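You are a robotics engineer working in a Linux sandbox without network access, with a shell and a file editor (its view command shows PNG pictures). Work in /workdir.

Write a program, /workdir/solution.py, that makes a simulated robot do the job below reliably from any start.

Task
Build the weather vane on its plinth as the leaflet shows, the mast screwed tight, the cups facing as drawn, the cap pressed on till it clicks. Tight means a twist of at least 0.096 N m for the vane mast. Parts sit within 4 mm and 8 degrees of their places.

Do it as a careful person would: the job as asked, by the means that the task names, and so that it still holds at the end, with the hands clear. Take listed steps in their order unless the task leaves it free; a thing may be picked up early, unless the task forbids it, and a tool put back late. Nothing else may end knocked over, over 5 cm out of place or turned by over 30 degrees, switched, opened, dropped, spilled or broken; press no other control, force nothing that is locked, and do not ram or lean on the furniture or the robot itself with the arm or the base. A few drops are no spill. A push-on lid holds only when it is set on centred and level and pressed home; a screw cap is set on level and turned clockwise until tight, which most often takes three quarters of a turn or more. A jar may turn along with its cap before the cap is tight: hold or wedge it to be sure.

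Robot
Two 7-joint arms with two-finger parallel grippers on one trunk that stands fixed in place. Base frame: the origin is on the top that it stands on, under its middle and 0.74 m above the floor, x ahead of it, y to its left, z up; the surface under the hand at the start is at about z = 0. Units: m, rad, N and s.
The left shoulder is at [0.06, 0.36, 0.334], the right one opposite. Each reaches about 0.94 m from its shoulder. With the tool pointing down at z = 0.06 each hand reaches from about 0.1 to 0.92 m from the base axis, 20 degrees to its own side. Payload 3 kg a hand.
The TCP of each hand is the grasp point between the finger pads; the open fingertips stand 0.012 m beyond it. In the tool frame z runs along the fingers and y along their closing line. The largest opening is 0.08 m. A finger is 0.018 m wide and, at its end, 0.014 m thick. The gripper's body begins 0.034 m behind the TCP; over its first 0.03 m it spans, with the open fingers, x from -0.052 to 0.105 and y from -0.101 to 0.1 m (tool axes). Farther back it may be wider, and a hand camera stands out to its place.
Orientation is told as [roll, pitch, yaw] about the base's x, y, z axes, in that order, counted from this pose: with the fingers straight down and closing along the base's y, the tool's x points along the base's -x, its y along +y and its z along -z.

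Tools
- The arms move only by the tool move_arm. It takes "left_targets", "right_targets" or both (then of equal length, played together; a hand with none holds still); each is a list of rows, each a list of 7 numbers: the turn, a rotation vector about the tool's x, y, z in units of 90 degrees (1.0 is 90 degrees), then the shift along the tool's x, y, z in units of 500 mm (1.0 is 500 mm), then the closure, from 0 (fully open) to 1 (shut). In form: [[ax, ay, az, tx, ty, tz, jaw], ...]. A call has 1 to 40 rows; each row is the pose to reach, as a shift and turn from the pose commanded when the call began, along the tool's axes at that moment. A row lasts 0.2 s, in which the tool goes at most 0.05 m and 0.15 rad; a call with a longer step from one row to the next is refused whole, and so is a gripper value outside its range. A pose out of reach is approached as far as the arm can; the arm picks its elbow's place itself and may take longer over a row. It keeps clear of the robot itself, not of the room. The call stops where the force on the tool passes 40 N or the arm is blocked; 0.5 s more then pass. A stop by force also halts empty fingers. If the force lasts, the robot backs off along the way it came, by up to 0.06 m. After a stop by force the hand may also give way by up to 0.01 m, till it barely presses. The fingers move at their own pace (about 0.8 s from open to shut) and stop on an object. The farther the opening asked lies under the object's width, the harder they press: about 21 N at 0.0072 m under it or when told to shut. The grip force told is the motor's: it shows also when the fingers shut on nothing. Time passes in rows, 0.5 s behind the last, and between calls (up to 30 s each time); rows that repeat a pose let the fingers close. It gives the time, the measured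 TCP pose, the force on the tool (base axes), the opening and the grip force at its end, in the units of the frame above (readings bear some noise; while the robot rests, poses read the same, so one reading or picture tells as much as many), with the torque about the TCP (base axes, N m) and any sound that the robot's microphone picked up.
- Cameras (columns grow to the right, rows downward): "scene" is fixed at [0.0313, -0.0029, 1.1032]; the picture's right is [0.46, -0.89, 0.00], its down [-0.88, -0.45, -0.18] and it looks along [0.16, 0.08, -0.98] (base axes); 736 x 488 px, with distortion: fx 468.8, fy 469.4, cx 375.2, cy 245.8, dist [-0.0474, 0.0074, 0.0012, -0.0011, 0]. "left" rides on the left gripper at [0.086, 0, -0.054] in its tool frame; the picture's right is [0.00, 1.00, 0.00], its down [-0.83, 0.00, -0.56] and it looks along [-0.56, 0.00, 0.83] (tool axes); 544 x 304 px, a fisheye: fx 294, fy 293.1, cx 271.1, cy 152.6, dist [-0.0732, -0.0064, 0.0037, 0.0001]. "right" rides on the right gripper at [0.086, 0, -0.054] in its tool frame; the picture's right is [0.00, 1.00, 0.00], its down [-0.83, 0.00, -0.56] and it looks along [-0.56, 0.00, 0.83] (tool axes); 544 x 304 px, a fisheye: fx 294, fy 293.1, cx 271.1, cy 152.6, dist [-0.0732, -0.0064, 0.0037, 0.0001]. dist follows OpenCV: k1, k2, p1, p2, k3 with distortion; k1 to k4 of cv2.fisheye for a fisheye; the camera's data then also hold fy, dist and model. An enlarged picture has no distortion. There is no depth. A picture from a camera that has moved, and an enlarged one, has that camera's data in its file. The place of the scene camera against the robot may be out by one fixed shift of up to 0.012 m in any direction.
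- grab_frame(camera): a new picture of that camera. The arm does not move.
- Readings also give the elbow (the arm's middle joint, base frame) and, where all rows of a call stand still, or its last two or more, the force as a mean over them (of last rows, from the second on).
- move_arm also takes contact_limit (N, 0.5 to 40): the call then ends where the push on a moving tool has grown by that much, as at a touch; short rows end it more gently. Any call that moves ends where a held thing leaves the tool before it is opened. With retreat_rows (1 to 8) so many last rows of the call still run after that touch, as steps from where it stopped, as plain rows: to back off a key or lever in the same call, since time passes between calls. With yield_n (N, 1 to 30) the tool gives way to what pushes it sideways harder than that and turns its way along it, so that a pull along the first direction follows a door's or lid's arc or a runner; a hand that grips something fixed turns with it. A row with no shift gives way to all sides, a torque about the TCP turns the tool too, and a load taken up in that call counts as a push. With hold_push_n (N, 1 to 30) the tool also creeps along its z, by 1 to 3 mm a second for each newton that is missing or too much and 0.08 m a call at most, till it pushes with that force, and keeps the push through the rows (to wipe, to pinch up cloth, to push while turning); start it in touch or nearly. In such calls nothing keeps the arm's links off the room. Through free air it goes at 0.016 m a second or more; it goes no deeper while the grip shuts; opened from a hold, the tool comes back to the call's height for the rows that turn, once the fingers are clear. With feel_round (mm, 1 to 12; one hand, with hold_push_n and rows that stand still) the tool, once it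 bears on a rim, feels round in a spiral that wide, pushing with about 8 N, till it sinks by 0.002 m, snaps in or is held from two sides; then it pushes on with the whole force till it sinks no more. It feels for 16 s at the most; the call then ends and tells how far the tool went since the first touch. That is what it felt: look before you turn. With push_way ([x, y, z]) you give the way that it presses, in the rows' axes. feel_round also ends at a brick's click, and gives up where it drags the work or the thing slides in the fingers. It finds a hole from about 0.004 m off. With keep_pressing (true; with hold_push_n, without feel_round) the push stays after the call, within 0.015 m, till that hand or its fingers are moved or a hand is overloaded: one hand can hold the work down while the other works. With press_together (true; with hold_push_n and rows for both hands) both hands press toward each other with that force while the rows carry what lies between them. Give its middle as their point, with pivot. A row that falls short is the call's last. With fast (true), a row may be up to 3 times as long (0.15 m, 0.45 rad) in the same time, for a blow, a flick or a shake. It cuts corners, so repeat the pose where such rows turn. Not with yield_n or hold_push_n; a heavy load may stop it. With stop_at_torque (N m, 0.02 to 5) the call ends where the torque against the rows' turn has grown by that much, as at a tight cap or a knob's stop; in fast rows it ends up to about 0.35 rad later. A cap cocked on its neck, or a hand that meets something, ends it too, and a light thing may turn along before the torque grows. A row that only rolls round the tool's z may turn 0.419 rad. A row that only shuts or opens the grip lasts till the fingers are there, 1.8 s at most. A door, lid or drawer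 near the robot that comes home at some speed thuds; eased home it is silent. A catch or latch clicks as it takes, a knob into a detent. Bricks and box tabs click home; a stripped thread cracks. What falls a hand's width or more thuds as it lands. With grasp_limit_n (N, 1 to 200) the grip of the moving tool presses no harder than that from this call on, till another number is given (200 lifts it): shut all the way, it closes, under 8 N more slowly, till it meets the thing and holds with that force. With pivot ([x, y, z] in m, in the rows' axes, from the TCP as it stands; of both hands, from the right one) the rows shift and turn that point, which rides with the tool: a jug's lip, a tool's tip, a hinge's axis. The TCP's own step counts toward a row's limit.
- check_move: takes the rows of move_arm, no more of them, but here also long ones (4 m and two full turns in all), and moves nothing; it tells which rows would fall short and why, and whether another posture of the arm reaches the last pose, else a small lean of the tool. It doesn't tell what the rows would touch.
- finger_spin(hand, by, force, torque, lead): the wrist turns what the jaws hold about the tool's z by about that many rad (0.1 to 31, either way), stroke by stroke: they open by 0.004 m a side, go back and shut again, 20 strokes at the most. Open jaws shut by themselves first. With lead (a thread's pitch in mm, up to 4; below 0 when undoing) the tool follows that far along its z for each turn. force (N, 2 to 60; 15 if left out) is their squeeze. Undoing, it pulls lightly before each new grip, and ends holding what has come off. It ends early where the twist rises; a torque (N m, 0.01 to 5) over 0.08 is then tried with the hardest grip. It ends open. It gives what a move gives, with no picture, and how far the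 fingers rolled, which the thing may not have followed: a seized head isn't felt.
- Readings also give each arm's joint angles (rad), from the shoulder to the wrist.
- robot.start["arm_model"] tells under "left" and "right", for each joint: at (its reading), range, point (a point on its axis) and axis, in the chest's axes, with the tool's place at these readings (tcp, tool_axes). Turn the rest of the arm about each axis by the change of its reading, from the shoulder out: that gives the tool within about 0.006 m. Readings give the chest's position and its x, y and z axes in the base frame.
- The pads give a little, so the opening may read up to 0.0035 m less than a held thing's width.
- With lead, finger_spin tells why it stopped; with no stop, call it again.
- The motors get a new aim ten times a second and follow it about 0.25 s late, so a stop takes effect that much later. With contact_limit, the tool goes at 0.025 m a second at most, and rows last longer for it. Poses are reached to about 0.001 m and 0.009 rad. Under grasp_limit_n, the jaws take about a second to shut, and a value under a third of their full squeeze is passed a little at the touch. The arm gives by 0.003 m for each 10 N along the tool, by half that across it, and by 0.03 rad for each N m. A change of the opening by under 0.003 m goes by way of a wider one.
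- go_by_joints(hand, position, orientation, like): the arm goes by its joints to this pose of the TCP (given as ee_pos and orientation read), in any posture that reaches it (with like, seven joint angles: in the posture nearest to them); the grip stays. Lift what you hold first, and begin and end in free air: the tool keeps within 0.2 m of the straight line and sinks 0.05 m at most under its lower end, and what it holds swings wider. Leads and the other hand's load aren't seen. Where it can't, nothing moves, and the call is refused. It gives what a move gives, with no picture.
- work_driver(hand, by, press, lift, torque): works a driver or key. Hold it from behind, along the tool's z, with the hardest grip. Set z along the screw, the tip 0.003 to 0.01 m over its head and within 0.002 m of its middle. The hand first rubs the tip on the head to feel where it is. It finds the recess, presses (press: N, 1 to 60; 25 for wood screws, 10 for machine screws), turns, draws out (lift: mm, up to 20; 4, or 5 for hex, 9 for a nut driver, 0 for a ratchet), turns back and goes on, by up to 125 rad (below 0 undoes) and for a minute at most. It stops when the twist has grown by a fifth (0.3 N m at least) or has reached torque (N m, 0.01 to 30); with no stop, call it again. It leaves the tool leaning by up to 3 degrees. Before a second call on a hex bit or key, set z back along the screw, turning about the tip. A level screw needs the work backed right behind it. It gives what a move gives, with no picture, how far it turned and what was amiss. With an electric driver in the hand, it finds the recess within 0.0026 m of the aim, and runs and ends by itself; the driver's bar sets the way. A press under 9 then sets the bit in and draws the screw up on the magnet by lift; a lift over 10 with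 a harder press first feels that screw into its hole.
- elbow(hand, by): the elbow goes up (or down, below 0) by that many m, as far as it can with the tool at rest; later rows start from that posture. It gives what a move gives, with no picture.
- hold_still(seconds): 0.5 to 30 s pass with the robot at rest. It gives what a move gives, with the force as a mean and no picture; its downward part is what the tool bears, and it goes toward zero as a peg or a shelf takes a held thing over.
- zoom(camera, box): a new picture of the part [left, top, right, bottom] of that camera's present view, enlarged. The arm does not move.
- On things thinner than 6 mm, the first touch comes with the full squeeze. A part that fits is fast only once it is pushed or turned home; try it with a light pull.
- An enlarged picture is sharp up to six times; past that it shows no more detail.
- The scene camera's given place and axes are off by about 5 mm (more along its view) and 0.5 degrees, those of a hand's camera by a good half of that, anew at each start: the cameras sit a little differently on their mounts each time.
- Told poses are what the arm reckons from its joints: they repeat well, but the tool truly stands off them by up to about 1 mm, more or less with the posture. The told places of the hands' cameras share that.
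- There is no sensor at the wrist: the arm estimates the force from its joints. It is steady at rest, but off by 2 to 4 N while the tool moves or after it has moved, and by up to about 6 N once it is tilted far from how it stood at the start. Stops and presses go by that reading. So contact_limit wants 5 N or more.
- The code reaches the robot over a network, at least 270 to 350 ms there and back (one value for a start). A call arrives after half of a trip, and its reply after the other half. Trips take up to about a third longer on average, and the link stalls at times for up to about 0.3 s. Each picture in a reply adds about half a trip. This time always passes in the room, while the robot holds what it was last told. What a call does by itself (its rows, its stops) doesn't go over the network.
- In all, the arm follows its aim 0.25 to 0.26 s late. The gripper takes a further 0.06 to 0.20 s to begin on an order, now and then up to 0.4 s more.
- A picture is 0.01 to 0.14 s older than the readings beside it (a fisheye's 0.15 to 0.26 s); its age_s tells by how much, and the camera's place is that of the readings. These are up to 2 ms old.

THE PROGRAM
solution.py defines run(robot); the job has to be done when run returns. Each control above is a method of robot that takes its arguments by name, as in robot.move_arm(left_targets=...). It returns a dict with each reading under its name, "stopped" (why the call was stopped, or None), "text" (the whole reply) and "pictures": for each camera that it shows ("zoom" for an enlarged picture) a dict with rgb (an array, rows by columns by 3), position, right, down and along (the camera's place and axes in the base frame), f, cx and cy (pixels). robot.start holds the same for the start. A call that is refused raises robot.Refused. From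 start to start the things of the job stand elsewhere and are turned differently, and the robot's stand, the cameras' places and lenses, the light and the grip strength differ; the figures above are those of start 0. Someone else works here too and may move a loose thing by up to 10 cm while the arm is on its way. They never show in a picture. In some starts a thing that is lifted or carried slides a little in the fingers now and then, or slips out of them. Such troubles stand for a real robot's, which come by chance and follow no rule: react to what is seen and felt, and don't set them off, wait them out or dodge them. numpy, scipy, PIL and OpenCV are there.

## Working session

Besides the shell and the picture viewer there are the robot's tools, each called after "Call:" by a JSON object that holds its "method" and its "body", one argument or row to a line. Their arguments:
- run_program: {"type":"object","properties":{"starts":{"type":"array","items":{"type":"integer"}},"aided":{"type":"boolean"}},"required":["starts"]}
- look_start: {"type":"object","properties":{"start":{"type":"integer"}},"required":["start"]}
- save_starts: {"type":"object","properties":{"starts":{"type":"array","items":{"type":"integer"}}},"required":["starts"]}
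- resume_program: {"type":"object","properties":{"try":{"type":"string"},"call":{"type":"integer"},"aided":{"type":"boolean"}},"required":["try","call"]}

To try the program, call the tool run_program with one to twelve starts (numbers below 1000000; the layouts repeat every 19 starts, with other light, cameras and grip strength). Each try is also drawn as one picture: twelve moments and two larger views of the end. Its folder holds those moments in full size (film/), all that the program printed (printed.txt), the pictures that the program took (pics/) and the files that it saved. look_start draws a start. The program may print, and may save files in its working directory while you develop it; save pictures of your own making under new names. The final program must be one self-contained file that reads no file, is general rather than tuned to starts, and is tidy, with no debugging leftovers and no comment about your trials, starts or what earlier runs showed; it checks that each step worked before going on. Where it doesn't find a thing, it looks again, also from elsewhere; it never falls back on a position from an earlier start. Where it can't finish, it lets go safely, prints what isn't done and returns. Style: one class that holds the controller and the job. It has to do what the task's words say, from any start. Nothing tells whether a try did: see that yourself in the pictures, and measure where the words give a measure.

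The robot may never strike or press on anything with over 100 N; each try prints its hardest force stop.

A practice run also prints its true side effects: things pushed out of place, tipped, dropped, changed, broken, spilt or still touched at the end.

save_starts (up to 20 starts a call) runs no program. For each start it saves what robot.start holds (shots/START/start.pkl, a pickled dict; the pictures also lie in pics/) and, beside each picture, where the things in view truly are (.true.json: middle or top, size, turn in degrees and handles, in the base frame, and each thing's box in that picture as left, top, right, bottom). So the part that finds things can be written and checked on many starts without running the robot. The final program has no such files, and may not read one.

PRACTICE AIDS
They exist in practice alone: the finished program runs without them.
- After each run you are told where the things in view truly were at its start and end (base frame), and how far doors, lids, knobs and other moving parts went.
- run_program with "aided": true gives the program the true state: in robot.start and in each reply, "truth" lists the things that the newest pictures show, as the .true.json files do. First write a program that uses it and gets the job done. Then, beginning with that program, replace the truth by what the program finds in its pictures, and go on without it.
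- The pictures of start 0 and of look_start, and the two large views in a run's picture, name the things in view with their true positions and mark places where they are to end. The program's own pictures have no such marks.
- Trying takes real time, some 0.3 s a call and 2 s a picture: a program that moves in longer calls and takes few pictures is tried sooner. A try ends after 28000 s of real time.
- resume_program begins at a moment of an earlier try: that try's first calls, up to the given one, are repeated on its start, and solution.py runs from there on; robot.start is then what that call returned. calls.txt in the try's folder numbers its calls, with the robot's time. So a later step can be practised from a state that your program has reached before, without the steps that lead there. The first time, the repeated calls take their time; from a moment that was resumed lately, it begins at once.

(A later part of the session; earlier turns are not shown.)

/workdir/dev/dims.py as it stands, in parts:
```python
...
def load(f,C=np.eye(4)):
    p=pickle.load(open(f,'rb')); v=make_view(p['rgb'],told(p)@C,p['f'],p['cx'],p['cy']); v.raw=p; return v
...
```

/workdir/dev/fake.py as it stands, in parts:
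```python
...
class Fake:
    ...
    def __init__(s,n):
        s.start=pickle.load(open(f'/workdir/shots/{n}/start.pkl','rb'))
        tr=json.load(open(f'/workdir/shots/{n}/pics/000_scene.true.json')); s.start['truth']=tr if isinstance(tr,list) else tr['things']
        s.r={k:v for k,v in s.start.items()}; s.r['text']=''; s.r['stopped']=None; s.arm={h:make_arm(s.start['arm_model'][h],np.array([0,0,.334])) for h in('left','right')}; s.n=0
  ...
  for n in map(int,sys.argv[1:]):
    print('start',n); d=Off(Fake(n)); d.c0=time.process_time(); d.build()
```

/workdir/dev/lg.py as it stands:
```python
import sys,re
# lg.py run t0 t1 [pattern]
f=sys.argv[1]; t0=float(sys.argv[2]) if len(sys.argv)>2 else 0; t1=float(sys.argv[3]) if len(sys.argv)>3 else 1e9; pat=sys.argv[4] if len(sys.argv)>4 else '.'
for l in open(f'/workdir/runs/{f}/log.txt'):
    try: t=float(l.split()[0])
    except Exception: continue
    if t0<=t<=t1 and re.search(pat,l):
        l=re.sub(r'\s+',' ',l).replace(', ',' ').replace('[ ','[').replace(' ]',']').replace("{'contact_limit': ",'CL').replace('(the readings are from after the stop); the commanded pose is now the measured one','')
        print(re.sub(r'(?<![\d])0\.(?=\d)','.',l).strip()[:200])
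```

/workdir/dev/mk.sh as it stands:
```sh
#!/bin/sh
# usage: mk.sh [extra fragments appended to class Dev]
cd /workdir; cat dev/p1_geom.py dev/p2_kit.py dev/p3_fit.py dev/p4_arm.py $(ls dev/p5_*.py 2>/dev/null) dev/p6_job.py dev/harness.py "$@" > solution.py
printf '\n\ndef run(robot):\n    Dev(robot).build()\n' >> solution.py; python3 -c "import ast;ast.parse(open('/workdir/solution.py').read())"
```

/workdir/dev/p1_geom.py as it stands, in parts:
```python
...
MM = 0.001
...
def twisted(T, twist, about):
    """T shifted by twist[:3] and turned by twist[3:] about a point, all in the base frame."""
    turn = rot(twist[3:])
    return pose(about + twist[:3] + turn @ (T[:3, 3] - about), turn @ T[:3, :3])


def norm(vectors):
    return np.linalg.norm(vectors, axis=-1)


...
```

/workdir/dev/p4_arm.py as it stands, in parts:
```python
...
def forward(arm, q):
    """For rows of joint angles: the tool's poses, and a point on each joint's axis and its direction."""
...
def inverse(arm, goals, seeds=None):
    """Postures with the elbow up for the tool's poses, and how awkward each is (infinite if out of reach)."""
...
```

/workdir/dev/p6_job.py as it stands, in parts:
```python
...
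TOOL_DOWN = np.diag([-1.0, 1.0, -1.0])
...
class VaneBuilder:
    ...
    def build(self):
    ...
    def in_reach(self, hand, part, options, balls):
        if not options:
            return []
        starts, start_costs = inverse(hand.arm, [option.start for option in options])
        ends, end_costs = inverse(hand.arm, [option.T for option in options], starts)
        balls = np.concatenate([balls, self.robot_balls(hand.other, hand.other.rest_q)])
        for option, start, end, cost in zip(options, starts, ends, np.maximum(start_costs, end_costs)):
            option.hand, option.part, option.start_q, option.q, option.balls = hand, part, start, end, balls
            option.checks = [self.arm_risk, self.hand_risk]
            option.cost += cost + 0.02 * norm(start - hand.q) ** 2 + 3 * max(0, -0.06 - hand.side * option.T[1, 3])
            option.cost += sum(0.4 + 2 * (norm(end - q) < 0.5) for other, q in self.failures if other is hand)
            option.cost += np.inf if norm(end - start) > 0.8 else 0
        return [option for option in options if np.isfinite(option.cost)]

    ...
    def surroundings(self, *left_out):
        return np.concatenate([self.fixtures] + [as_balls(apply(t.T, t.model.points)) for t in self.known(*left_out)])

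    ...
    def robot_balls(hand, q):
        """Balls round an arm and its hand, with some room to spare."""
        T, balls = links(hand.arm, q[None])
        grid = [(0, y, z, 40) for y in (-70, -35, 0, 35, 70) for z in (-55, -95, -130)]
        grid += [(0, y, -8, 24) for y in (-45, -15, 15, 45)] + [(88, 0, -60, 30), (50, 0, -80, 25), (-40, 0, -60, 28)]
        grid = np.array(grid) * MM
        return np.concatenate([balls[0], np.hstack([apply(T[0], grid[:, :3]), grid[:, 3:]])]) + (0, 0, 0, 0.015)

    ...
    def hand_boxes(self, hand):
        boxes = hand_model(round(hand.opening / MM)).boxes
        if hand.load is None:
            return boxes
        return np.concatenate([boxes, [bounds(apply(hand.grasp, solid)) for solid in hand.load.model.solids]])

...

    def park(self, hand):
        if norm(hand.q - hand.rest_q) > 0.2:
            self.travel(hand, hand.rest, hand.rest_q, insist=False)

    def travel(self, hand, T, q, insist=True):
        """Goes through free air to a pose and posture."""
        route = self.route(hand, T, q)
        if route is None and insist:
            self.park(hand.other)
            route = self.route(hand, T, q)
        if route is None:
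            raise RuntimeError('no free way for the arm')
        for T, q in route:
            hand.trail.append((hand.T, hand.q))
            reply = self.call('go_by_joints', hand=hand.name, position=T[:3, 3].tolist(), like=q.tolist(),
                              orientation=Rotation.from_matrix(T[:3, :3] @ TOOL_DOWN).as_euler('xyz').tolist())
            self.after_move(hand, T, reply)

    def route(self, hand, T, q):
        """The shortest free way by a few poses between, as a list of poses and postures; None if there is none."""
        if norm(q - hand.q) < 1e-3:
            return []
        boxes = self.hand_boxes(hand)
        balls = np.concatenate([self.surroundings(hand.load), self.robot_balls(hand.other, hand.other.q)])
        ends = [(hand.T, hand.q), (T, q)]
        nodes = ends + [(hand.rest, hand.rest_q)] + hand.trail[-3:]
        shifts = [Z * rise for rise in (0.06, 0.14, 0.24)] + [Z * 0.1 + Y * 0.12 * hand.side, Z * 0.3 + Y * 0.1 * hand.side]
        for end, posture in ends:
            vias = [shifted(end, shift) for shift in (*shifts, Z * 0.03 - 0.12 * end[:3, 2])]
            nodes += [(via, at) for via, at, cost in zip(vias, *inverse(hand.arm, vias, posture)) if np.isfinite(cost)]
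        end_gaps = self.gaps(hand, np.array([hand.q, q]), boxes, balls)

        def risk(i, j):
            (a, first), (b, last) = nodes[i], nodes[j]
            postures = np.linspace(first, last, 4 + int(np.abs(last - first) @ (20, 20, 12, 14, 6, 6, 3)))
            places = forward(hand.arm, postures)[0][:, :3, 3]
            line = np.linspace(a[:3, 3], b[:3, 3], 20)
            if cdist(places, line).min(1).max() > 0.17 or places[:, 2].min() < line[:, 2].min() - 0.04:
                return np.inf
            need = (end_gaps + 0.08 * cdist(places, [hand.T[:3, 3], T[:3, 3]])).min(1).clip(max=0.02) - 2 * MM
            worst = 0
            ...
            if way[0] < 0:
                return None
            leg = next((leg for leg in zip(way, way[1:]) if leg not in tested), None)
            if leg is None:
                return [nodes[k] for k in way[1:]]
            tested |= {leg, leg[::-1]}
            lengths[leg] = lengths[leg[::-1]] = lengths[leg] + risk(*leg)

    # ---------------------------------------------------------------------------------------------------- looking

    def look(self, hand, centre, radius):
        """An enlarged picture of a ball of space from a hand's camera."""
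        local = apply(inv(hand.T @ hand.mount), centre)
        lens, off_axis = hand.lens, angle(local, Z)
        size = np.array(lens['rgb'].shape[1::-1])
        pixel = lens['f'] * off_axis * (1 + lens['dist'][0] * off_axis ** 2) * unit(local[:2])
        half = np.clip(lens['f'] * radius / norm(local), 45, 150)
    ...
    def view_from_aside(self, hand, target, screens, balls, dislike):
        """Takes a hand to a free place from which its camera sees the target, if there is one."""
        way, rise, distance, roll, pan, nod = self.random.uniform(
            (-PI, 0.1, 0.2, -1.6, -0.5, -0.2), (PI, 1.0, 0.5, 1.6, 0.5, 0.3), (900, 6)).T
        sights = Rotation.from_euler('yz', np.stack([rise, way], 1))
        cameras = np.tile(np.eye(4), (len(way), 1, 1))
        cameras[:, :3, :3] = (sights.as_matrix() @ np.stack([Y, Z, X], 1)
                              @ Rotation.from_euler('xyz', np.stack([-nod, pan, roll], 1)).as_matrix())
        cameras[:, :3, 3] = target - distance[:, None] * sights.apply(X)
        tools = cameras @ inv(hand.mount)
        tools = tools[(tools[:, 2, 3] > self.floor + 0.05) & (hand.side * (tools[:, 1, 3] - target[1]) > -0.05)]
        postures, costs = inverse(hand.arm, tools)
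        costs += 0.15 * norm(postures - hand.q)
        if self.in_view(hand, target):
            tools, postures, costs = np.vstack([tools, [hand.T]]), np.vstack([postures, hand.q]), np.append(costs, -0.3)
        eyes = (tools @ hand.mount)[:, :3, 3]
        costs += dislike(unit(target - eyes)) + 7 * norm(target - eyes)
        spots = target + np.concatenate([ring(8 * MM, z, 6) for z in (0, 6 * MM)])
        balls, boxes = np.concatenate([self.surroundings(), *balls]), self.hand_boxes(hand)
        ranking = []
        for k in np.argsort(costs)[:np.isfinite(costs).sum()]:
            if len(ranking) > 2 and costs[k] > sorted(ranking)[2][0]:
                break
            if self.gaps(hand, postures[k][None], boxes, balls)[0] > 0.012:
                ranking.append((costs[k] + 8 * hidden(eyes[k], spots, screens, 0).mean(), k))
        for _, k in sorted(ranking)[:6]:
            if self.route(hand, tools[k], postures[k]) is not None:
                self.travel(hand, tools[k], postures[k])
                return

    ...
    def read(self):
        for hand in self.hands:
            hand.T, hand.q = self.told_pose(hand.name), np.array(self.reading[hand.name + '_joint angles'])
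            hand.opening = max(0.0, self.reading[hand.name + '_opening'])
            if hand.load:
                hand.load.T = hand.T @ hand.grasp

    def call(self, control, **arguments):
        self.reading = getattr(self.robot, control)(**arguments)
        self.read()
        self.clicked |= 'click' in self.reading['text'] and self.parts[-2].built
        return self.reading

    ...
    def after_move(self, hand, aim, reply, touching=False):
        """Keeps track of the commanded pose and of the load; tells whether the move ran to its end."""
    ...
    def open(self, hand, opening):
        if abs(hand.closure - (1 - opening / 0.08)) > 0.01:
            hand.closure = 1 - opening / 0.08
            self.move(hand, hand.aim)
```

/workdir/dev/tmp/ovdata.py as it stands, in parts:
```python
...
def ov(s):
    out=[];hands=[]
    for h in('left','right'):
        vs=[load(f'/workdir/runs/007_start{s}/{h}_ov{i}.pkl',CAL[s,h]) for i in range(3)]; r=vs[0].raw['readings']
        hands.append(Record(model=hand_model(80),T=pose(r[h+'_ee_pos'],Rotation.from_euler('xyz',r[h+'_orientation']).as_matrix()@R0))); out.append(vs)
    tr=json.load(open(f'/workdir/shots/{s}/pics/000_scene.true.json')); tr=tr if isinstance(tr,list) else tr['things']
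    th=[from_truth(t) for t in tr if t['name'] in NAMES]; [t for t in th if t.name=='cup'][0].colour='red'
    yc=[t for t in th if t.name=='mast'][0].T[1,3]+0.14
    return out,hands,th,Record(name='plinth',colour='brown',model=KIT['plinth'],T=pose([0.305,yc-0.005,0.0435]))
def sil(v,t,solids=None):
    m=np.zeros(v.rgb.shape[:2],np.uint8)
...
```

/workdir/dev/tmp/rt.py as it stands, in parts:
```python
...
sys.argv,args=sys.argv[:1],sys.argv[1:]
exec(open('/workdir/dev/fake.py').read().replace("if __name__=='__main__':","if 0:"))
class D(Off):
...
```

```bash
cd /workdir; python3 - <<'E'
s=open('dev/p6_job.py').read()
a=s.index("    def park(self, hand):"); b=s.index("    # ---------------------------------------------------------------------------------------------------- looking")
new='''    def park(self, hand):
        """Sends an arm to rest, after the other one if that is in its way."""
        for mover in hand, hand.other, hand:
            if norm(hand.q - hand.rest_q) > 0.2:
                self.follow(mover, self.route(mover, mover.rest_q) or [], mover.rest)

    def travel(self, hand, T, q):
        """Goes through free air to a pose and posture."""
        route = self.route(hand, q)
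        if route is None:
            self.park(hand.other)
            route = self.route(hand, q, rounds=6)
        if route is None:
            raise RuntimeError('there is no free way for the arm')
        self.follow(hand, route, T)

    def follow(self, hand, route, end):
        for q in route:
            T = end if q is route[-1] else forward(hand.arm, q[None])[0][0]
            hand.trail.append(hand.q)
            reply = self.call('go_by_joints', hand=hand.name, position=T[:3, 3].tolist(), like=q.tolist(),
                              orientation=Rotation.from_matrix(T[:3, :3] @ TOOL_DOWN).as_euler('xyz').tolist())
            self.after_move(hand, T, reply)

    def route(self, hand, goal, rounds=2):
        """The postures on the shortest free way to another one; None if no way is found."""
        if norm(goal - hand.q) < 1e-3:
            return []
        boxes, ends = self.hand_boxes(hand), np.array([hand.q, goal])
        balls = np.concatenate([self.surroundings(hand.load), self.robot_balls(hand.other, hand.other.q)])
        end_gaps, end_places = self.gaps(hand, ends, boxes, balls), forward(hand.arm, ends)[0][:, :3, 3]

        def risk(first, last):
            postures = np.linspace(first, last, 4 + int(np.abs(last - first) @ (20, 20, 12, 14, 6, 6, 3)))
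            places = forward(hand.arm, postures)[0][:, :3, 3]
            line = np.linspace(places[0], places[-1], 20)
            if cdist(places, line).min(1).max() > 0.17 or places[:, 2].min() < line[:, 2].min() - 0.04:
                return np.inf
            need, worst = (end_gaps + 0.08 * cdist(places, end_places)).min(1).clip(max=0.02) - 2 * MM, 0
            for k in (2, 0, 1, 3):
                gaps = self.gaps(hand, postures[k::4], boxes, balls)
                if (gaps < need[k::4].clip(max=8 * MM)).any():
                    return np.inf
                worst = max(worst, (need[k::4] - gaps).max())
            return 250 * worst

        nodes, risks = np.vstack([ends, hand.rest_q, *hand.trail[-3:]]), {}
        for _ in range(rounds):
            vias = self.vias(hand, ends)
            nodes = np.vstack([nodes, vias[self.gaps(hand, vias, boxes, balls) > 8 * MM]])
            lengths = 0.7 + cdist(nodes, nodes)
            for leg in risks:
                lengths[leg] = lengths[leg[::-1]] = lengths[leg] + risks[leg]
            for _ in range(200):
                before, way = dijkstra(lengths, indices=0, return_predecessors=True)[1], [1]
                while way[0] > 0:
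                    way.insert(0, before[way[0]])
                if way[0] < 0:
                    break
                leg = next((leg for leg in zip(way, way[1:]) if leg not in risks and leg[::-1] not in risks), None)
                if leg is None:
                    return list(nodes[way[1:]])
                risks[leg] = risk(*nodes[list(leg)])
                lengths[leg] = lengths[leg[::-1]] = lengths[leg] + risks[leg]
        return None

    def vias(self, hand, ends, count=24):
        """Random postures round the ends of a way and between them, mostly higher up."""
        seeds = ends[0] + self.random.uniform(-1, 2, (count, 1)).clip(0, 1) * (ends[1] - ends[0])
        twists = self.random.normal((0, 0.03 * hand.side, 0.15, 0, 0, 0), [0.07] * 3 + [0.15] * 3, (count, 6))
        twists *= self.random.uniform(0.2, 1.5, (count, 1))
        postures, costs = inverse(hand.arm, [twisted(T, twist, T[:3, 3])
                                             for T, twist in zip(forward(hand.arm, seeds)[0], twists)], seeds)
        return postures[np.isfinite(costs)]

'''
s=s[:a]+new+s[b:]
s=s.replace('''            if self.route(hand, tools[k], postures[k]) is not None:
                self.travel(hand, tools[k], postures[k])
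                return''','''            route = self.route(hand, postures[k], rounds=1)
            if route is not None:
                return self.follow(hand, route, tools[k])''')
open('dev/p6_job.py','w').write(s)
f=open('dev/fake.py').read()
f=f.replace("""; s.start['truth']=tr if isinstance(tr,list) else tr['things']""","""; tr=tr if isinstance(tr,list) else tr['things']
        for h in('left','right'):
            try: t2=json.load(open(f'/workdir/shots/{n}/pics/000_{h}.true.json')); tr+=[t for t in(t2 if isinstance(t2,list) else t2['things']) if not any(t['centre']==u['centre'] for u in tr)]
            except FileNotFoundError: pass
        s.start['truth']=tr""")
f=f.replace("d.c0=time.process_time(); d.build()","d.c0=time.process_time()\n    try: d.build()\n    except StopIteration: print('no truth')\n    print('END',n,'t%.0f'%d.reading['clock'],'cpu%.0f'%(time.process_time()-d.c0),'j',d.robot.n)")
open('dev/fake.py','w').write(f)
E
(OMP_NUM_THREADS=1 timeout 560 python3 dev/fake.py 0 1 2 4 6 8 9 > /tmp/f1.txt 2>&1 &) ; OMP_NUM_THREADS=1 timeout 540 python3 dev/fake.py 5 11 12 13 15 18 > /tmp/f2.txt 2>&1; sleep 30; cat /tmp/f1.txt /tmp/f2.txt | grep -E -o "(END.*|[a-z]+: .*again|Stopped.*|Not done.*|no truth|.*Error.*|\?\?.*)" | cut -c1-130 | uniq -c
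```

```text
      1 END 0 t635 cpu49 j 109
      1 END 1 t659 cpu39 j 109
      1 END 2 t667 cpu47 j 118
      1 END 4 t590 cpu35 j 105
      1 no truth
      1 END 6 t5 cpu0 j 2
      1 END 8 t614 cpu45 j 107
      1 END 9 t636 cpu50 j 110
      1 END 5 t636 cpu49 j 111
      1 END 11 t629 cpu43 j 107
      1 END 12 t633 cpu39 j 109
      9 cup: there is no free way for the arm; trying again
      1 Stopped, as there is no free way for the arm.
      1 Not done: white cup, white cup, white cup, red cup, black cap.
      1 END 13 t486 cpu115 j 101
      1 END 15 t584 cpu44 j 101
      1 END 18 t626 cpu67 j 108
```

```bash
cd /workdir; python3 - <<'E'
s=open('dev/p6_job.py').read()
s=s.replace('''            option.cost += sum(0.4 + 2 * (norm(end - q) < 0.5) for other, q in self.failures if other is hand)
            option.cost += np.inf if norm(end - start) > 0.8 else 0
''','''            failures = [norm(end - q) < 0.5 for other, q in self.failures if other is hand]
            option.cost += 0.4 * len(failures) + 2 * sum(failures) ** 3 + (np.inf if norm(end - start) > 0.8 else 0)
''').replace("        return [option for option in options if np.isfinite(option.cost)]","        return [option for option in options if option.cost < 50]")
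open('dev/p6_job.py','w').write(s)
E
sh dev/mk.sh
```

```text
(no output)
```

Call:
{"method": "run_program", "body": {
  "starts": [7,3,10],
  "aided": true
}}

```text
start 7: the program crashed; ended at 422 s after 94 calls; force stops 0; side effects: none; picture: runs/011_start7/film.png
truly, at the start (base frame, m): north tile middle [0.245, 0.265, 0.044], turned 0.0 degrees; east tile middle [0.245, 0.165, 0.044], turned 0.0 degrees; south tile middle [0.245, 0.315, 0.044], turned 0.0 degrees; west tile middle [0.245, 0.215, 0.044], turned 0.0 degrees; bearing bead middle [0.47, 0.07, 0.026], turned -90.0 degrees; arrow shaft middle [0.455, 0.255, 0.029], turned -90.0 degrees; arrow head middle [0.36, 0.173, 0.041], turned -90.0 degrees; tail fin middle [0.36, 0.315, 0.044], turned -90.0 degrees; spacer tube middle [0.47, 0.005, 0.04], turned -90.0 degrees; rotor cross middle [0.405, -0.295, 0.03], turned -45.0 degrees; wind cup middle [0.193, -0.256, 0.047], turned -121.0 degrees; wind cup middle [0.344, -0.118, 0.047], turned 93.0 degrees; wind cup middle [0.243, -0.188, 0.047], turned 71.0 degrees; wind cup middle [0.2, -0.345, 0.047], turned 21.0 degrees; vane mast middle [0.47, -0.14, 0.115], turned -90.0 degrees; spindle cap middle [0.47, -0.065, 0.028], turned -90.0 degrees
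truly, at the end (base frame, m): north tile middle [0.245, 0.265, 0.044], turned 0.0 degrees; east tile middle [0.245, 0.165, 0.044], turned 0.0 degrees; south tile middle [0.245, 0.315, 0.044], turned 0.0 degrees; west tile middle [0.245, 0.215, 0.044], turned 0.0 degrees; bearing bead middle [0.47, 0.07, 0.026], turned -90.0 degrees; arrow shaft middle [0.455, 0.255, 0.029], turned -90.0 degrees; arrow head middle [0.36, 0.173, 0.041], turned -90.0 degrees; tail fin middle [0.36, 0.315, 0.044], turned -90.0 degrees; spacer tube middle [0.47, 0.005, 0.04], turned -90.0 degrees; rotor cross middle [0.405, -0.295, 0.03], turned -45.0 degrees; wind cup middle [0.193, -0.256, 0.047], turned -121.0 degrees; wind cup middle [0.344, -0.118, 0.047], turned 93.0 degrees; wind cup middle [0.243, -0.188, 0.047], turned 71.0 degrees; wind cup middle [0.2, -0.345, 0.047], turned 21.0 degrees; vane mast middle [0.305, -0.005, 0.14], turned -34.0 degrees; spindle cap middle [0.307, -0.304, 0.028], turned 121.0 degrees
mast: the mast is not tight; trying again
Traceback (most recent call last):
  File "solution.py", line 1650, in run
    Dev(robot).build()
    ~~~~~~~~~~~~~~~~^^
  File "solution.py", line 766, in build
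    self.take_step(step)
    ~~~~~~~~~~~~~~^^^^^^
  File "solution.py", line 778, in take_step
    self.advance(step)
    ~~~~~~~~~~~~^^^^^^
  File "solution.py", line 1590, in advance
    try: super().advance(step)
         ~~~~~~~~~~~~~~~^^^^^^
  File "solution.py", line 796, in advance
    self.survey()
    ~~~~~~~~~~~^^
  File "solution.py", line 1325, in survey
    and self.find_part(views, part, found, needed)]
        ~~~~~~~~~~~~~~^^^^^^^^^^^^^^^^^^^^^^^^^^^^
  File "solution.py", line 1362, in find_part
    likely = [self.place(part.seat)] * part.seat.base.built + [part.T] * (part.T is not None)
             ~~~~~~~~~~~~~~~~~~~~~~~~^~~~~~~~~~~~~~~~~~~~~~
TypeError: can't multiply sequence by non-int of type 'numpy.bool'

start 3: the program crashed; ended at 435 s after 77 calls; force stops 0; side effects: none; picture: runs/011_start3/film.png
truly, at the start (base frame, m): north tile middle [0.245, 0.265, 0.044], turned 0.0 degrees; east tile middle [0.245, 0.165, 0.044], turned 0.0 degrees; south tile middle [0.245, 0.315, 0.044], turned 0.0 degrees; west tile middle [0.245, 0.215, 0.044], turned 0.0 degrees; bearing bead middle [0.47, 0.07, 0.026], turned -90.0 degrees; arrow shaft middle [0.455, 0.255, 0.029], turned -90.0 degrees; arrow head middle [0.36, 0.173, 0.041], turned -90.0 degrees; tail fin middle [0.36, 0.315, 0.044], turned -90.0 degrees; spacer tube middle [0.47, 0.005, 0.04], turned -90.0 degrees; rotor cross middle [0.405, -0.295, 0.03], turned -45.0 degrees; wind cup middle [0.426, -0.115, 0.047], turned 89.0 degrees; wind cup middle [0.417, 0.014, 0.047], turned -42.0 degrees; wind cup middle [0.206, -0.235, 0.047], turned -79.0 degrees; wind cup middle [0.217, -0.406, 0.047], turned 170.0 degrees; vane mast middle [0.47, -0.14,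 0.115], turned -90.0 degrees; spindle cap middle [0.47, -0.065, 0.028], turned -90.0 degrees
truly, at the end (base frame, m): north tile middle [0.245, 0.265, 0.044], turned 0.0 degrees; east tile middle [0.245, 0.165, 0.044], turned 0.0 degrees; south tile middle [0.245, 0.315, 0.044], turned 0.0 degrees; west tile middle [0.245, 0.215, 0.044], turned 0.0 degrees; bearing bead middle [0.47, 0.07, 0.026], turned -90.0 degrees; arrow shaft middle [0.455, 0.255, 0.029], turned -90.0 degrees; arrow head middle [0.36, 0.173, 0.041], turned -90.0 degrees; tail fin middle [0.36, 0.315, 0.044], turned -90.0 degrees; spacer tube middle [0.47, 0.005, 0.04], turned -90.0 degrees; rotor cross middle [0.405, -0.295, 0.03], turned -45.0 degrees; wind cup middle [0.426, -0.115, 0.047], turned 89.0 degrees; wind cup middle [0.417, 0.014, 0.047], turned -42.0 degrees; wind cup middle [0.206, -0.235, 0.047], turned -79.0 degrees; wind cup middle [0.217, -0.406, 0.047], turned 170.0 degrees; vane mast middle [0.305, -0.005, 0.14], turned -37.0 degrees; spindle cap middle [0.47, -0.065, 0.028], turned -90.0 degrees
mast: the mast is not tight; trying again
Traceback (most recent call last):
  File "solution.py", line 1650, in run
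    Dev(robot).build()
    ~~~~~~~~~~~~~~~~^^
  File "solution.py", line 766, in build
    self.take_step(step)
    ~~~~~~~~~~~~~~^^^^^^
  File "solution.py", line 778, in take_step
    self.advance(step)
    ~~~~~~~~~~~~^^^^^^
  File "solution.py", line 1590, in advance
    try: super().advance(step)
         ~~~~~~~~~~~~~~~^^^^^^
  File "solution.py", line 796, in advance
    self.survey()
    ~~~~~~~~~~~^^
  File "solution.py", line 1325, in survey
    and self.find_part(views, part, found, needed)]
        ~~~~~~~~~~~~~~^^^^^^^^^^^^^^^^^^^^^^^^^^^^
  File "solution.py", line 1362, in find_part
    likely = [self.place(part.seat)] * part.seat.base.built + [part.T] * (part.T is not None)
             ~~~~~~~~~~~~~~~~~~~~~~~~^~~~~~~~~~~~~~~~~~~~~~
TypeError: can't multiply sequence by non-int of type 'numpy.bool'

start 10: the program crashed; ended at 458 s after 105 calls; force stops 0; side effects: none; picture: runs/011_start10/film.png
truly, at the start (base frame, m): north tile middle [0.245, 0.265, 0.044], turned 0.0 degrees; east tile middle [0.245, 0.165, 0.044], turned 0.0 degrees; south tile middle [0.245, 0.315, 0.044], turned 0.0 degrees; west tile middle [0.245, 0.215, 0.044], turned 0.0 degrees; bearing bead middle [0.47, 0.07, 0.026], turned -90.0 degrees; arrow shaft middle [0.455, 0.255, 0.029], turned -90.0 degrees; arrow head middle [0.36, 0.173, 0.041], turned -90.0 degrees; tail fin middle [0.36, 0.315, 0.044], turned -90.0 degrees; spacer tube middle [0.47, 0.005, 0.04], turned -90.0 degrees; rotor cross middle [0.405, -0.295, 0.03], turned -45.0 degrees; wind cup middle [0.223, -0.338, 0.047], turned 79.0 degrees; wind cup middle [0.29, -0.111, 0.047], turned -117.0 degrees; wind cup middle [0.356, -0.111, 0.047], turned 121.0 degrees; wind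 cup middle [0.21, -0.239, 0.047], turned -36.0 degrees; vane mast middle [0.47, -0.14, 0.115], turned -90.0 degrees; spindle cap middle [0.47, -0.065, 0.028], turned -90.0 degrees
truly, at the end (base frame, m): north tile middle [0.245, 0.265, 0.044], turned 0.0 degrees; east tile middle [0.245, 0.165, 0.044], turned 0.0 degrees; south tile middle [0.245, 0.315, 0.044], turned 0.0 degrees; west tile middle [0.245, 0.215, 0.044], turned 0.0 degrees; bearing bead middle [0.47, 0.07, 0.026], turned -90.0 degrees; arrow shaft middle [0.455, 0.255, 0.029], turned -90.0 degrees; arrow head middle [0.36, 0.173, 0.041], turned -90.0 degrees; tail fin middle [0.36, 0.314, 0.044], turned -90.0 degrees; spacer tube middle [0.47, 0.005, 0.04], turned -90.0 degrees; rotor cross middle [0.405, -0.295, 0.03], turned -45.0 degrees; wind cup middle [0.223, -0.338, 0.047], turned 79.0 degrees; wind cup middle [0.356, -0.395, 0.047], turned -144.0 degrees; wind cup middle [0.356, -0.111, 0.047], turned 121.0 degrees; wind cup middle [0.305, -0.235, 0.047], turned -46.0 degrees; vane mast middle [0.305, -0.005, 0.14], turned -37.0 degrees; spindle cap middle [0.477, -0.375, 0.028], turned 90.0 degrees
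mast: the mast is not tight; trying again
Traceback (most recent call last):
  File "solution.py", line 1650, in run
    Dev(robot).build()
    ~~~~~~~~~~~~~~~~^^
  File "solution.py", line 766, in build
    self.take_step(step)
    ~~~~~~~~~~~~~~^^^^^^
  File "solution.py", line 778, in take_step
    self.advance(step)
    ~~~~~~~~~~~~^^^^^^
  File "solution.py", line 1590, in advance
    try: super().advance(step)
         ~~~~~~~~~~~~~~~^^^^^^
  File "solution.py", line 796, in advance
    self.survey()
    ~~~~~~~~~~~^^
  File "solution.py", line 1325, in survey
    and self.find_part(views, part, found, needed)]
        ~~~~~~~~~~~~~~^^^^^^^^^^^^^^^^^^^^^^^^^^^^
  File "solution.py", line 1362, in find_part
    likely = [self.place(part.seat)] * part.seat.base.built + [part.T] * (part.T is not None)
             ~~~~~~~~~~~~~~~~~~~~~~~~^~~~~~~~~~~~~~~~~~~~~~
TypeError: can't multiply sequence by non-int of type 'numpy.bool'
```

```bash
cd /workdir; python3 dev/lg.py 011_start7 0 500 | cut -c1-170 | grep -v "go_b" 
```

```text
.0 == advance mast call 0 load [None None] unsure
4.1 cal left True [-2.7 .2 2.7] [-.06 .1 -.1]
4.1 cal right True [-2.2 .8 0.] [.01 .13 -.28]
4.1 #001 survey 6 free 1324
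4.1 S brown plinth [305.4 -4.7 37.9] y.1 t.0
4.1 S wood mast [469.7 -139.7 116.9] y-.5 t.0 | err [-.3 .3 1.9] true y-90 t0
4.1 S red tile [245.6 264.7 44.6] y.4 t.1 | err [.6 -.3 .6] true y0 t0
4.1 S green tile [246. 214.9 45.1] y.1 t.1 | err [1. -.1 1.1] true y0 t0
4.1 S blue tile [244.4 315. 43.5] y.6 t.1 | err [-.6 -0. -.5] true y0 t0
4.1 S yellow tile [245.9 164.5 45.1] y.4 t.3 | err [.9 -.5 1.1] true y0 t0
4.1 S white bead [469.6 70. 27.5] y-.2 t.0 | err [-.4 0. 1.5] true y-90 t0
4.1 S wood shaft [454.1 255. 30.7] y90.1 t.1 | err [-.9 -0. 1.7] true y-90 t0
4.1 S blue fin [359.9 314.7 43.8] y-89.9 t.1 | err [-.1 -.3 -.2] true y-90 t0
4.1 S red head [360.4 173.1 40.4] y-90.2 t.1 | err [.4 .1 -.6] true y-90 t0
4.1 S black spacer [470.4 5.3 41.3] y-.3 t.0 | err [.4 .3 1.3] true y-90 t0
4.1 S wood cross [405.9 -294. 31.6] y45.1 t.0 | err [.9 1. 1.6] true y-45 t0
4.1 S white cup [201.6 -344.3 48.5] y-69.8 t.2 | err [1.6 .7 1.5] true y-69 t0
4.1 S white cup [345.1 -117.5 49.4] y3.6 t.1 | err [1.1 .5 2.4] true y3 t0
4.1 S white cup [244.2 -187.5 49.] y-18.0 t.3 | err [1.2 .5 2.] true y-19 t0
4.1 S red cup [194. -255.1 47.6] y148.9 t.1 | err [1. .9 .6] true y-211 t0
4.1 S black cap [471.3 -64. 29.5] y-.0 t.0 | err [1.3 1. 1.5] true y-90 t0
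4.1 == advance mast call 12 load [None None]
4.1 option black cap left to None w18 tilt10 cost.8 drop0 at [471. -64. 36.]
41.4 13 move l [.3098 .24 .3649] [.003 .302 .002] F [-1.5 -.2 -.1] op .0355 .1 cpu 82.4
44.4 #002 M cap rest m.93 [470.5 -65.1 27.7] y.9 t.5 d2.3 | err [.5 -.1 -.3] true y-90 t0
47.5 16 move l [.4697 -.0652 .0345] [.003 -.167 -.511] F [-.5 -.3 -.3] op .0355 .1
49.0 17 move l [.4697 -.0651 .0344] [.003 -.169 -.511] F [-.8 -.8 -.4] op .017 22.4
51.1 18 move l [.4695 -.0646 .0843] [.003 -.167 -.511] F [.2 -.7 -2.2] op .017 21.7
51.1 == advance mast call 18 load ['cap' None]
51.1 #003 M cap held m.81 [470.6 -65.2 78.3] y.9 t1.4 d1.0 | err [.6 -.2 .3] true y-90 t0
51.1 option black cap left to board w17 tilt8 cost1.0 drop0 at [307. -305. 35.]
61.2 23 move l [.3067 -.3048 .0429] [.0 -.143 -3.107] F [-1.5 .1 .2] op .017 21.3
64.1 24 move l [.3067 -.3047 .0344] [.0 -.143 -3.107] F [-1.2 -.7 2.7] op .017 21.7 CL8}
65.9 25 move l [.307 -.3045 .0337] [.0 -.143 -3.107] F [-.5 -.8 -.5] op .029 .1
67.7 26 move l [.3154 -.3043 .0929] [.0 -.143 -3.107] F [-.2 -.4 -1.4] op .029 .1
67.7 #004 M cap rest m.92 [306.1 -304.5 27.6] y-146.9 t.4 d1.5 | err [-.9 -.5 -.4] true y121 t0
67.7 == advance mast call 27 load [None None]
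67.7 option wood mast right to None w6 tilt0 cost.1 drop0 at [470. -140. 197.]
77.4 30 move r [.3602 -.3797 .5199] [-.002 .248 .002] F [-1.1 .3 1.1] op .0245 .1
80.0 #005 M mast rest m.88 [469.8 -140.2 116.8] y-.5 t.2 d.4 | err [-.2 -.2 1.8] true y-90 t0
83.1 33 move r [.4698 -.1406 .1968] [-.002 .0 .515] F [-1.1 -.5 .6] op .0245 .1
84.5 34 move r [.4698 -.1398 .1967] [-.002 .0 .517] F [-1.7 -1.2 .4] op .0055 22.3
86.6 35 move r [.4696 -.1398 .2468] [-.002 .0 .515] F [-.2 .5 -3.1] op .0055 22.1
86.6 == advance mast call 35 load [None 'mast']
86.6 #006 M mast held m.93 [469.9 -139.9 166.2] y-.6 t.2 d.8 | err [-.1 .1 1.2] true y-90 t0
86.6 option wood mast right to plinth w6 tilt0 cost.1 drop0 at [305. -5. 221.]
90.8 38 move l [.3599 .3801 .5198] [-.002 .25 .0] F [-2.2 .8 -.2] op .0794 .1
93.5 watcher left dist .26 way -91 down 40
93.5 #007 M mast held m.81 [305.5 -5.4 175.9] y.1 t.2 off [.9 -.2 36.6] | err [-.5 -.4 -.1] true y-59 t0
93.5 M plinth fix m.99 [305.1 -5.1 36.6] y.1 t.0 d1.4
96.7 42 move r [.3058 -.0036 .2446] [-.002 -.004 1.051] F [-2.6 -1.6 17.4] op .0048 21.6
96.7 #008 M mast held m.59W [305.2 -4.5 161.5] y.0 t.2 off [0. -.1 22.3] | err [.2 .5 17.5] true y-59 t0
96.7 M plinth fix m.94W [305.1 -4.7 36.5] y.1 t.1 d.4
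100.6 45 move r [.3053 -.0037 .2347] [-.002 -.009 1.049] F [.5 -2.4 10.7] op .0053 21.6
100.6 #009 M mast held m.62W [304.9 -4.6 151.3] y-.1 t.2 off [-.1 -.1 11.8] | err [-.1 .4 7.3] true y-59 t0
100.6 M plinth fix m.97W [305. -4.8 36.8] y.0 t.1 d.3
105.2 48 move r [.3051 -.0044 .2346] [.002 -.019 1.051] F [-1.1 .3 8.8] op .0053 22.7
105.2 #010 M mast held m.61W [304.5 -5.2 151.4] y-.0 t.2 off [-0. -.1 12.1] | err [-.5 -.2 7.4] true y-58 t0
105.2 M plinth fix m.96W [304.3 -5.2 36.6] y.1 t.1 d.9
109.7 51 move r [.3046 -.0048 .2342] [.003 -.028 1.051] F [.1 1.0 10.3] op .0053 22.1
109.7 #011 M mast held m.61W [304.4 -5.4 150.8] y-.2 t.2 off [-0. -.1 11.5] | err [.4 .6 6.8] true y-58 t0
109.7 M plinth fix m.96W [304.6 -5.6 36.6] y.1 t.1 d.5
114.2 54 move r [.3045 -.0055 .2344] [.007 -.037 1.06] F [1.4 2.5 7.4] op .0053 21.9
114.2 #012 M mast held m.61W [304.3 -5.6 150.1] y.2 t.1 off [-.1 -.1 10.6] | err [.3 .4 6.1] true y-57 t0
114.2 M plinth fix m.97W [304.5 -5.1 36.9] y.1 t.3 d.5
119.0 57 move r [.3045 -.0063 .2344] [.007 -.035 1.06] F [2.2 1.5 7.1] op .0053 21.9
119.0 #013 M mast held m.86W [304.3 -6.2 144.9] y-.6 t.1 off [-.1 -.2 5.3] | err [.3 -.2 .9] true y-57 t0
119.0 M plinth fix m.99W [304.2 -6. 37.] y.1 t.2 d.9
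121.5 60 move r [.3044 -.0061 .2343] [.005 -.039 1.059] F [2.3 1.4 6.3] op .0053 21.9 CL10}
121.5 #014 M mast held m.88 [304.6 -5.6 144.7] y-.5 t.0 off [-.1 -.2 4.9] | err [.6 .4 .7] true y-57 t0
121.5 M plinth fix m.99 [304.7 -5.5 37.1] y.1 t.3 d.8
123.9 63 move r [.3044 -.0061 .2343] [.005 -.039 1.059] F [2.4 1.3 6.0] op .0053 21.7 CL10}
123.9 #015 M mast held m.89 [304.6 -5.6 144.7] y-.3 t.1 off [-.1 -.1 4.9] | err [.6 .4 .7] true y-57 t0
123.9 M plinth fix m.99 [304.7 -5.5 37.2] y.1 t.2 d.1
126.2 66 move r [.3044 -.006 .2343] [.005 -.039 1.059] F [2.4 1.2 5.8] op .0053 21.6 CL10}
126.2 #016 M mast held m.89 [304.6 -5.5 144.7] y-.4 t.1 off [-.1 -.1 4.9] | err [.6 .5 .7] true y-57 t0
126.2 M plinth fix m.99 [304.7 -5.5 37.2] y.1 t.2 d.1
129.8 69 move r [.3044 -.0058 .2342] [.005 -.039 1.059] F [-.3 -.6 -.2] op .0173 .1
131.7 70 move r [.3025 -.0097 .2922] [.005 -.039 1.059] F [.7 -.1 -.4] op .0173 .1
131.7 #017 M mast seat m.86 [304.7 -4.8 144.] y.2 t.3 off [-0. 0. 4.3] | err [-.3 .2 0.] true y-57 t0
131.7 M plinth fix m1.00 [304.5 -5.3 37.1] y.1 t.1 d.3
131.7 == advance mast call 72 load [None None]
131.7 option wood mast right to None w6 tilt0 cost.1 drop0 at [305. -4. 224.]
134.3 73 move r [.3025 -.0096 .2919] [.005 -.039 1.059] F [1.1 -.3 .9] op .0242 .1
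136.2 #018 M mast seat m.88 [304.6 -5.1 143.7] y.2 t.3 d.5 | err [-.4 -.1 -.3] true y-57 t0
139.2 76 move r [.3043 -.0045 .2237] [.004 .002 1.576] F [-1.7 .9 1.9] op .0242 .1
199.6 77 fing r [.3045 -.0045 .2202] [.0 .005 -.878] F [.7 .7 .4] op .0125 .2 {'by': 30 'force': 15 'torque': .14 'lead': 1.0} fingers rolled: 18.151 strokes: 7
267.9 78 fing r [.3015 -.0045 .221] [.007 -.002 -.876] F [-1.0 -.8 .0] op .0125 .1 {'by': 30 'force': 15 'torque': .14 'lead': 1.0} fingers rolled: 18.85 strokes: 7
336.8 79 fing r [.3037 -.0044 .2208] [.003 -.009 -1.413] F [-2.2 -.7 .6] op .0125 .1 {'by': 30 'force': 15 'torque': .14 'lead': 1.0} fingers rolled: 19.373 strokes: 7
405.7 80 fing r [.3077 -.0058 .2203] [-.002 -.011 -1.414] F [-1.1 .9 .8] op .0125 .2 {'by': 30 'force': 15 'torque': .14 'lead': 1.0} fingers rolled: 18.85 strokes: 7
407.0 81 move r [.3077 -.0059 .2203] [-.002 -.011 -1.414] F [-.9 .9 .6] op .0235 .1
408.9 82 move r [.3074 -.0047 .2805] [-.002 -.011 -1.412] F [.5 .7 -1.0] op .0235 .0
408.9 watcher left dist .26 way -91 down 40
408.9 #019 M mast seat m.85 [305.9 -3.1 139.5] y-.5 t.6 off [.6 1.7 0.] | err [.9 1.9 -.5] true y-34 t0
408.9 M plinth fix m1.00 [305.1 -3.7 36.8] y-.2 t.1 d1.7
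408.9 !! TROUBLE the mast is not tight
408.9 == advance mast call 84 load [None None] unsure
415.6 87 move r [.3076 -.0048 .2803] [-.002 -.011 -1.414] F [-.7 .8 -.3] op .0799 .1
```

```bash
cd /workdir; grep -n -A22 "def tighten" dev/tmp/p6_old.py; python3 dev/lg.py 010_start9 0 200 'fing' | cut -c1-260;  python3 dev/lg.py 010_start9 30 60 | cut -c1-160 | tail -12; for s in 3 10; do python3 dev/lg.py 011_start$s 0 500 'fing|M mast' | cut -c1-170; done
```

```text
232:    def tighten(self, mast):
233-        top = [grip for grip in mast.model.grips if grip.width < 0.01]
234-        options = [option for hand in self.hands for option in self.pickings(hand, mast, top)]
235-        for option in options:
236-            option.cost += (option.q[6] - (option.hand.arm.low[6] + option.hand.arm.high[6]) / 2) ** 2
237-        option = self.cheapest([[option] for option in options])[0]
238-        hand = option.hand
239-        self.make_room(option)
240-        self.open(hand, option.opening)
241-        self.travel(hand, option.start, option.start_q)
242-        self.move(hand, option.T, pace=0.02)
243-        for attempt in range(4):
244-            reply = self.call('finger_spin', hand=hand.name, by=30, force=15, torque=0.14, lead=1.0)
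245-            hand.aim = hand.T
246-            if reply['stopped']:
247-                break
248-        self.let_go(hand, option.opening)
249-        mast.T = self.plinth.T.copy()
250-
251-    def hand_over(self, giver, seats):
252-        raise RuntimeError('no way to set it in')
253-
254-    # --------------------------------------------------------------------------------------------------- planning
109.3 fing r [.3052 -.0553 .2207] [-.003 .004 -1.574] F [-2.1 -2.0 -1.2] op .0126 .0 {'by': 30 'force': 15 'torque': .14 'lead': 1.0} fingers rolled: 18.85 strokes: 7
170.5 fing r [.3052 -.0552 .2192] [-.002 -.004 .483] F [-1.4 -1.6 -2.2] op .0122 .1 {'by': 30 'force': 15 'torque': .14 'lead': 1.0} fingers rolled: 6.004 strokes: 8 stopped: the twist at the wrist ro
32.4 #008 watch mast .77 513 .99 700 [-.04 .02 4.54] [-1. -.2 -59.6]
32.4 truth mast [.306 -.053 .147] -60.0 1 est-true [-.4 -.7 .9]
35.7 move r [.304 -.0556 .2238] [-.002 .002 1.052] F [-4.9 -6.7 5.2] op .0051 38.5 CL15}
35.7 #009 watch mast .74 545 1.0 700 [.04 .03 -3.08] [-.1 -.1 -59.5]
35.7 truth mast [.306 -.053 .144] -60.0 1 est-true [-.7 -.8 -3.1]
38.9 move r [.3038 -.0559 .2236] [-.002 .002 1.052] F [-.7 -2.9 -3.0] op .0173 .0
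40.6 move r [.3045 -.0546 .2807] [-.003 .01 1.052] F [-1.2 -1.8 -2.8] op .0173 .1
40.6 #010 watch mast .72 532 1.0 700 [.02 .06 .99] [-.2 -.2 -59.8]
40.6 truth mast [.305 -.055 .144] -60.0 0 est-true [.3 .3 .5]
43.3 move r [.3046 -.0545 .2807] [-.003 .01 1.052] F [-.7 -2.0 -2.9] op .0241 .1
45.1 go_b r [.3055 -.054 .2851] [.005 .006 1.583] F [-.5 -1.9 -3.9] op .0241 .1 dq .01
46.5 move r [.3056 -.0542 .2245] [.005 .006 1.579] F [-1.1 -3.3 -1.6] op .0241 .0
109.2 #002 M mast rest m.85 [470.1 -139.8 115.6] y-1.0 t.2 d.2 | err [.1 .2 .6] true y-90 t0
115.7 #003 M mast held m.90 [469.3 -140.3 166.1] y-1.0 t.5 d.7 | err [-.7 -.3 1.1] true y-90 t0
123.2 #004 M mast held m.99 [305.6 -4.2 174.8] y.2 t.1 off [.9 .4 35.1] | err [-.4 .8 -.2] true y-59 t0
126.4 #005 M mast held m.92 [305.2 -4.2 157.8] y.4 t.1 off [.2 .5 17.7] | err [.2 .8 .8] true y-59 t0
129.9 #006 M mast held m.90 [305. -4.9 147.5] y.1 t.2 off [.4 .1 7.6] | err [0. .1 .5] true y-59 t0
132.9 #007 M mast held m.90W [305. -4.7 144.2] y-4.8 t.3 off [-0. .1 4.2] | err [-0. .3 .2] true y-59 t0
137.9 #008 M mast seat m.87 [305.2 -4.4 144.4] y.4 t.2 off [-0. .1 4.2] | err [.2 .6 .4] true y-59 t0
142.4 #009 M mast seat m.83 [304.7 -4.6 144.4] y.4 t.2 d.5 | err [-.3 .4 .4] true y-59 t0
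206.5 59 fing r [.3053 -.0054 .2217] [-.002 -.009 -.878] F [-.1 .0 .4] op .0123 .1 {'by': 30 'force': 15 'torque': .14 'lead': 1.0} fingers rolled: 18.151 strokes: 7
274.8 60 fing r [.3072 -.0042 .2213] [-.011 -.014 -.885] F [-.3 .1 .0] op .0125 .0 {'by': 30 'force': 15 'torque': .14 'lead': 1.0} fingers rolled: 18.85 strokes: 7
342.9 61 fing r [.3065 -.0054 .2234] [-.01 -.012 -.895] F [.4 -.8 -.4] op .0125 .1 {'by': 30 'force': 15 'torque': .14 'lead': 1.0} fingers rolled: 18.85 strokes: 7
410.9 62 fing r [.3065 -.0057 .2266] [-.005 -.004 -.909] F [.4 1.0 -.1] op .0125 .0 {'by': 30 'force': 15 'torque': .14 'lead': 1.0} fingers rolled: 18.85 strokes: 7
420.7 #010 M mast seat m.76W [304.9 -4.1 141.3] y-.7 t.2 off [0. .5 1.4] | err [-.1 .9 1.3] true y-37 t0
129.6 #011 M mast rest m.83 [470.3 -139.7 116.7] y-.6 t.2 d.9 | err [.3 .3 1.7] true y-90 t0
136.1 #012 M mast held m.83 [469.4 -139.9 166.6] y-.6 t.3 d.4 | err [-.6 .1 1.6] true y-90 t0
142.0 #013 M mast held m.84 [305.7 -4.3 175.7] y-.4 t.3 off [-0. 0. 35.9] | err [.7 .7 -.3] true y-59 t0
145.3 #014 M mast held m.81 [304.7 -4.4 157.2] y-.6 t.3 off [-.9 .1 17.8] | err [.7 .6 .2] true y-59 t0
148.9 #015 M mast held m.83 [305.9 -4.6 147.7] y-.9 t.2 off [.2 -.1 8.1] | err [-.1 .4 -.3] true y-58 t0
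152.1 #016 M mast held m.83 [305.7 -4.6 144.] y-1.1 t.2 off [-0. .1 4.2] | err [.7 .4 0.] true y-58 t0
157.2 #017 M mast seat m.79W [305.3 -5. 143.6] y-.6 t.1 off [0. .1 4.2] | err [.3 -0. -.4] true y-58 t0
167.5 #018 M mast seat m.84 [305.7 -5.6 143.8] y-.6 t.4 d.7 | err [.7 -.6 -.2] true y-58 t0
233.7 87 fing l [.3055 -.0055 .2203] [.0 .007 1.908] F [-1.4 .7 1.1] op .0125 .1 {'by': 30 'force': 15 'torque': .14 'lead': 1.0} head pan tilt: [-.11 1.056] fingers roll
293.2 88 fing l [.3051 -.0052 .2177] [-.002 .002 2.077] F [-1.1 -.7 .7] op .012 .1 {'by': 30 'force': 15 'torque': .14 'lead': 1.0} head pan tilt: [-.11 1.056] fingers ro
362.6 89 fing l [.3058 -.0056 .2165] [.002 -.004 2.079] F [-.7 -1.5 1.0] op .0126 .0 {'by': 30 'force': 15 'torque': .14 'lead': 1.0} head pan tilt: [-.11 1.056] fingers 
431.3 90 fing l [.3046 -.0049 .2153] [-.001 .007 2.077] F [-1.0 -1.3 .8] op .0126 .1 {'by': 30 'force': 15 'torque': .14 'lead': 1.0} head pan tilt: [-.11 1.056] fingers 
440.4 #019 M mast seat m.86 [304.5 -5.6 139.8] y-.4 t.7 off [-.5 -.8 .3] | err [-.5 -.6 -.2] true y-37 t0
```

```bash
cd /workdir; grep -h "fing" runs/011_start10/log.txt | cut -c100-500; grep -h fing runs/010_start9/log.txt | cut -c100-500; grep -h fing runs/009_start*/log.txt runs/010_start3/log.txt| cut -c1-500; grep -c . runs/011_start10/printed.txt
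```

```text
 {'by': 30, 'force': 15, 'torque': 0.14, 'lead': 1.0}   head pan, tilt: [-0.11, 1.056] fingers rolled: 18.5 strokes: 7
0.1 {'by': 30, 'force': 15, 'torque': 0.14, 'lead': 1.0}   head pan, tilt: [-0.11, 1.056] fingers rolled: 15.533 strokes: 6
 0.0 {'by': 30, 'force': 15, 'torque': 0.14, 'lead': 1.0}   head pan, tilt: [-0.11, 1.056] fingers rolled: 18.85 strokes: 7
 0.1 {'by': 30, 'force': 15, 'torque': 0.14, 'lead': 1.0}   head pan, tilt: [-0.11, 1.056] fingers rolled: 18.85 strokes: 7
0.0 {'by': 30, 'force': 15, 'torque': 0.14, 'lead': 1.0}   fingers rolled: 18.85 strokes: 7
0.1 {'by': 30, 'force': 15, 'torque': 0.14, 'lead': 1.0}   fingers rolled: 6.004 strokes: 8 stopped: the twist at the wrist rose to the torque asked for
28
```

```bash
cd /workdir; grep -h "truth mast" runs/010_start9/log.txt | cut -c1-100 | tail -4; grep -o "grip[a-z_ ]*:[^,]*" runs/011_start3/printed.txt | head; for r in 010_start9 010_start3 011_start3 011_start7 011_start10; do echo $r $(grep -o "op 0\.0[0-9]* [0-9.]*" runs/$r/log.txt | awk '$3>5{print $2":"$3}' | head -8); done; python3 - <<'E'
import pickle
for n in range(19):
    s=pickle.load(open(f'/workdir/shots/{n}/start.pkl','rb'))
    if n==0: print(s.keys()); print(s['text'][:3000])
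E
```

```text
 804.6       truth mast [0.305, -0.055, 0.14] -48.0 0 est-true [-0.3 -1.  -1. ]
 807.5       truth mast [0.305, -0.055, 0.14] -48.0 0 est-true [-0.7 -1.  -1. ]
 813.6       truth mast [0.305, -0.055, 0.14] -48.0 0 est-true [-0.5 -1.2 -1. ]
 818.0       truth mast [0.305, -0.055, 0.14] -48.0 0 est-true [-0.7 -1.  -1.3]
010_start9 0.0051:38.0 0.0051:38.1 0.0051:38.3 0.0051:38.5 0.0051:38.4 0.0051:38.1 0.0051:38.5 0.0054:38.2
010_start3 0.0053:27.8 0.0:21.3
011_start3 0.0055:28.1 0.0055:28.5 0.0055:27.9 0.0055:27.6 0.0055:28.1 0.0055:27.7 0.0055:27.7
011_start7 0.017:22.4 0.017:21.7 0.017:21.5 0.017:22.2 0.017:21.3 0.017:21.7 0.0055:22.3 0.0055:22.1
011_start10 0.0356:42.6 0.0356:42.9 0.0356:42.9 0.0356:42.8 0.0356:43.0 0.0356:42.6 0.034:43.5 0.034:42.8
dict_keys(['stopped', 'text', 'clock', 'left_ee_pos', 'left_orientation', 'left_wrist_force', 'left_moment', 'left_opening', 'left_gripper_force', 'left_joint angles', 'left_elbow', 'right_ee_pos', 'right_orientation', 'right_wrist_force', 'right_moment', 'right_opening', 'right_gripper_force', 'right_joint angles', 'right_elbow', 'chest position', 'chest axes', 'pictures', 'arm_model'])
clock: 0.0
left_ee_pos: [0.5044, 0.4434, 0.2692]
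left_orientation: [0.0, 0.0, 0.0]
left_wrist_force: [0.0, 0.0, 0.0]
left_moment: [0.0, 0.0, 0.0]
left_opening: 0.08
left_gripper_force: 0.1
left_joint angles: [-0.209, -0.202, 0.024, 2.471, 0.005, 0.873, -0.19]
left_elbow: [0.077, 0.3619, 0.6602]
right_ee_pos: [0.5322, -0.0279, 0.2664]
right_orientation: [0.0, 0.0, 0.002]
right_wrist_force: [0.0, 0.0, 0.0]
right_moment: [0.0, 0.0, 0.0]
right_opening: 0.08
right_gripper_force: 0.2
right_joint angles: [0.536, 0.157, 0.08, 2.047, -0.016, 0.939, 0.623]
right_elbow: [0.1691, -0.2881, 0.633]
chest position: [0.0, 0.0001, 0.3339]
chest axes: [[1.0, 0.0, 0.0], [0.0, 1.0, 0.0], [0.0, 0.0, 1.0]]
```

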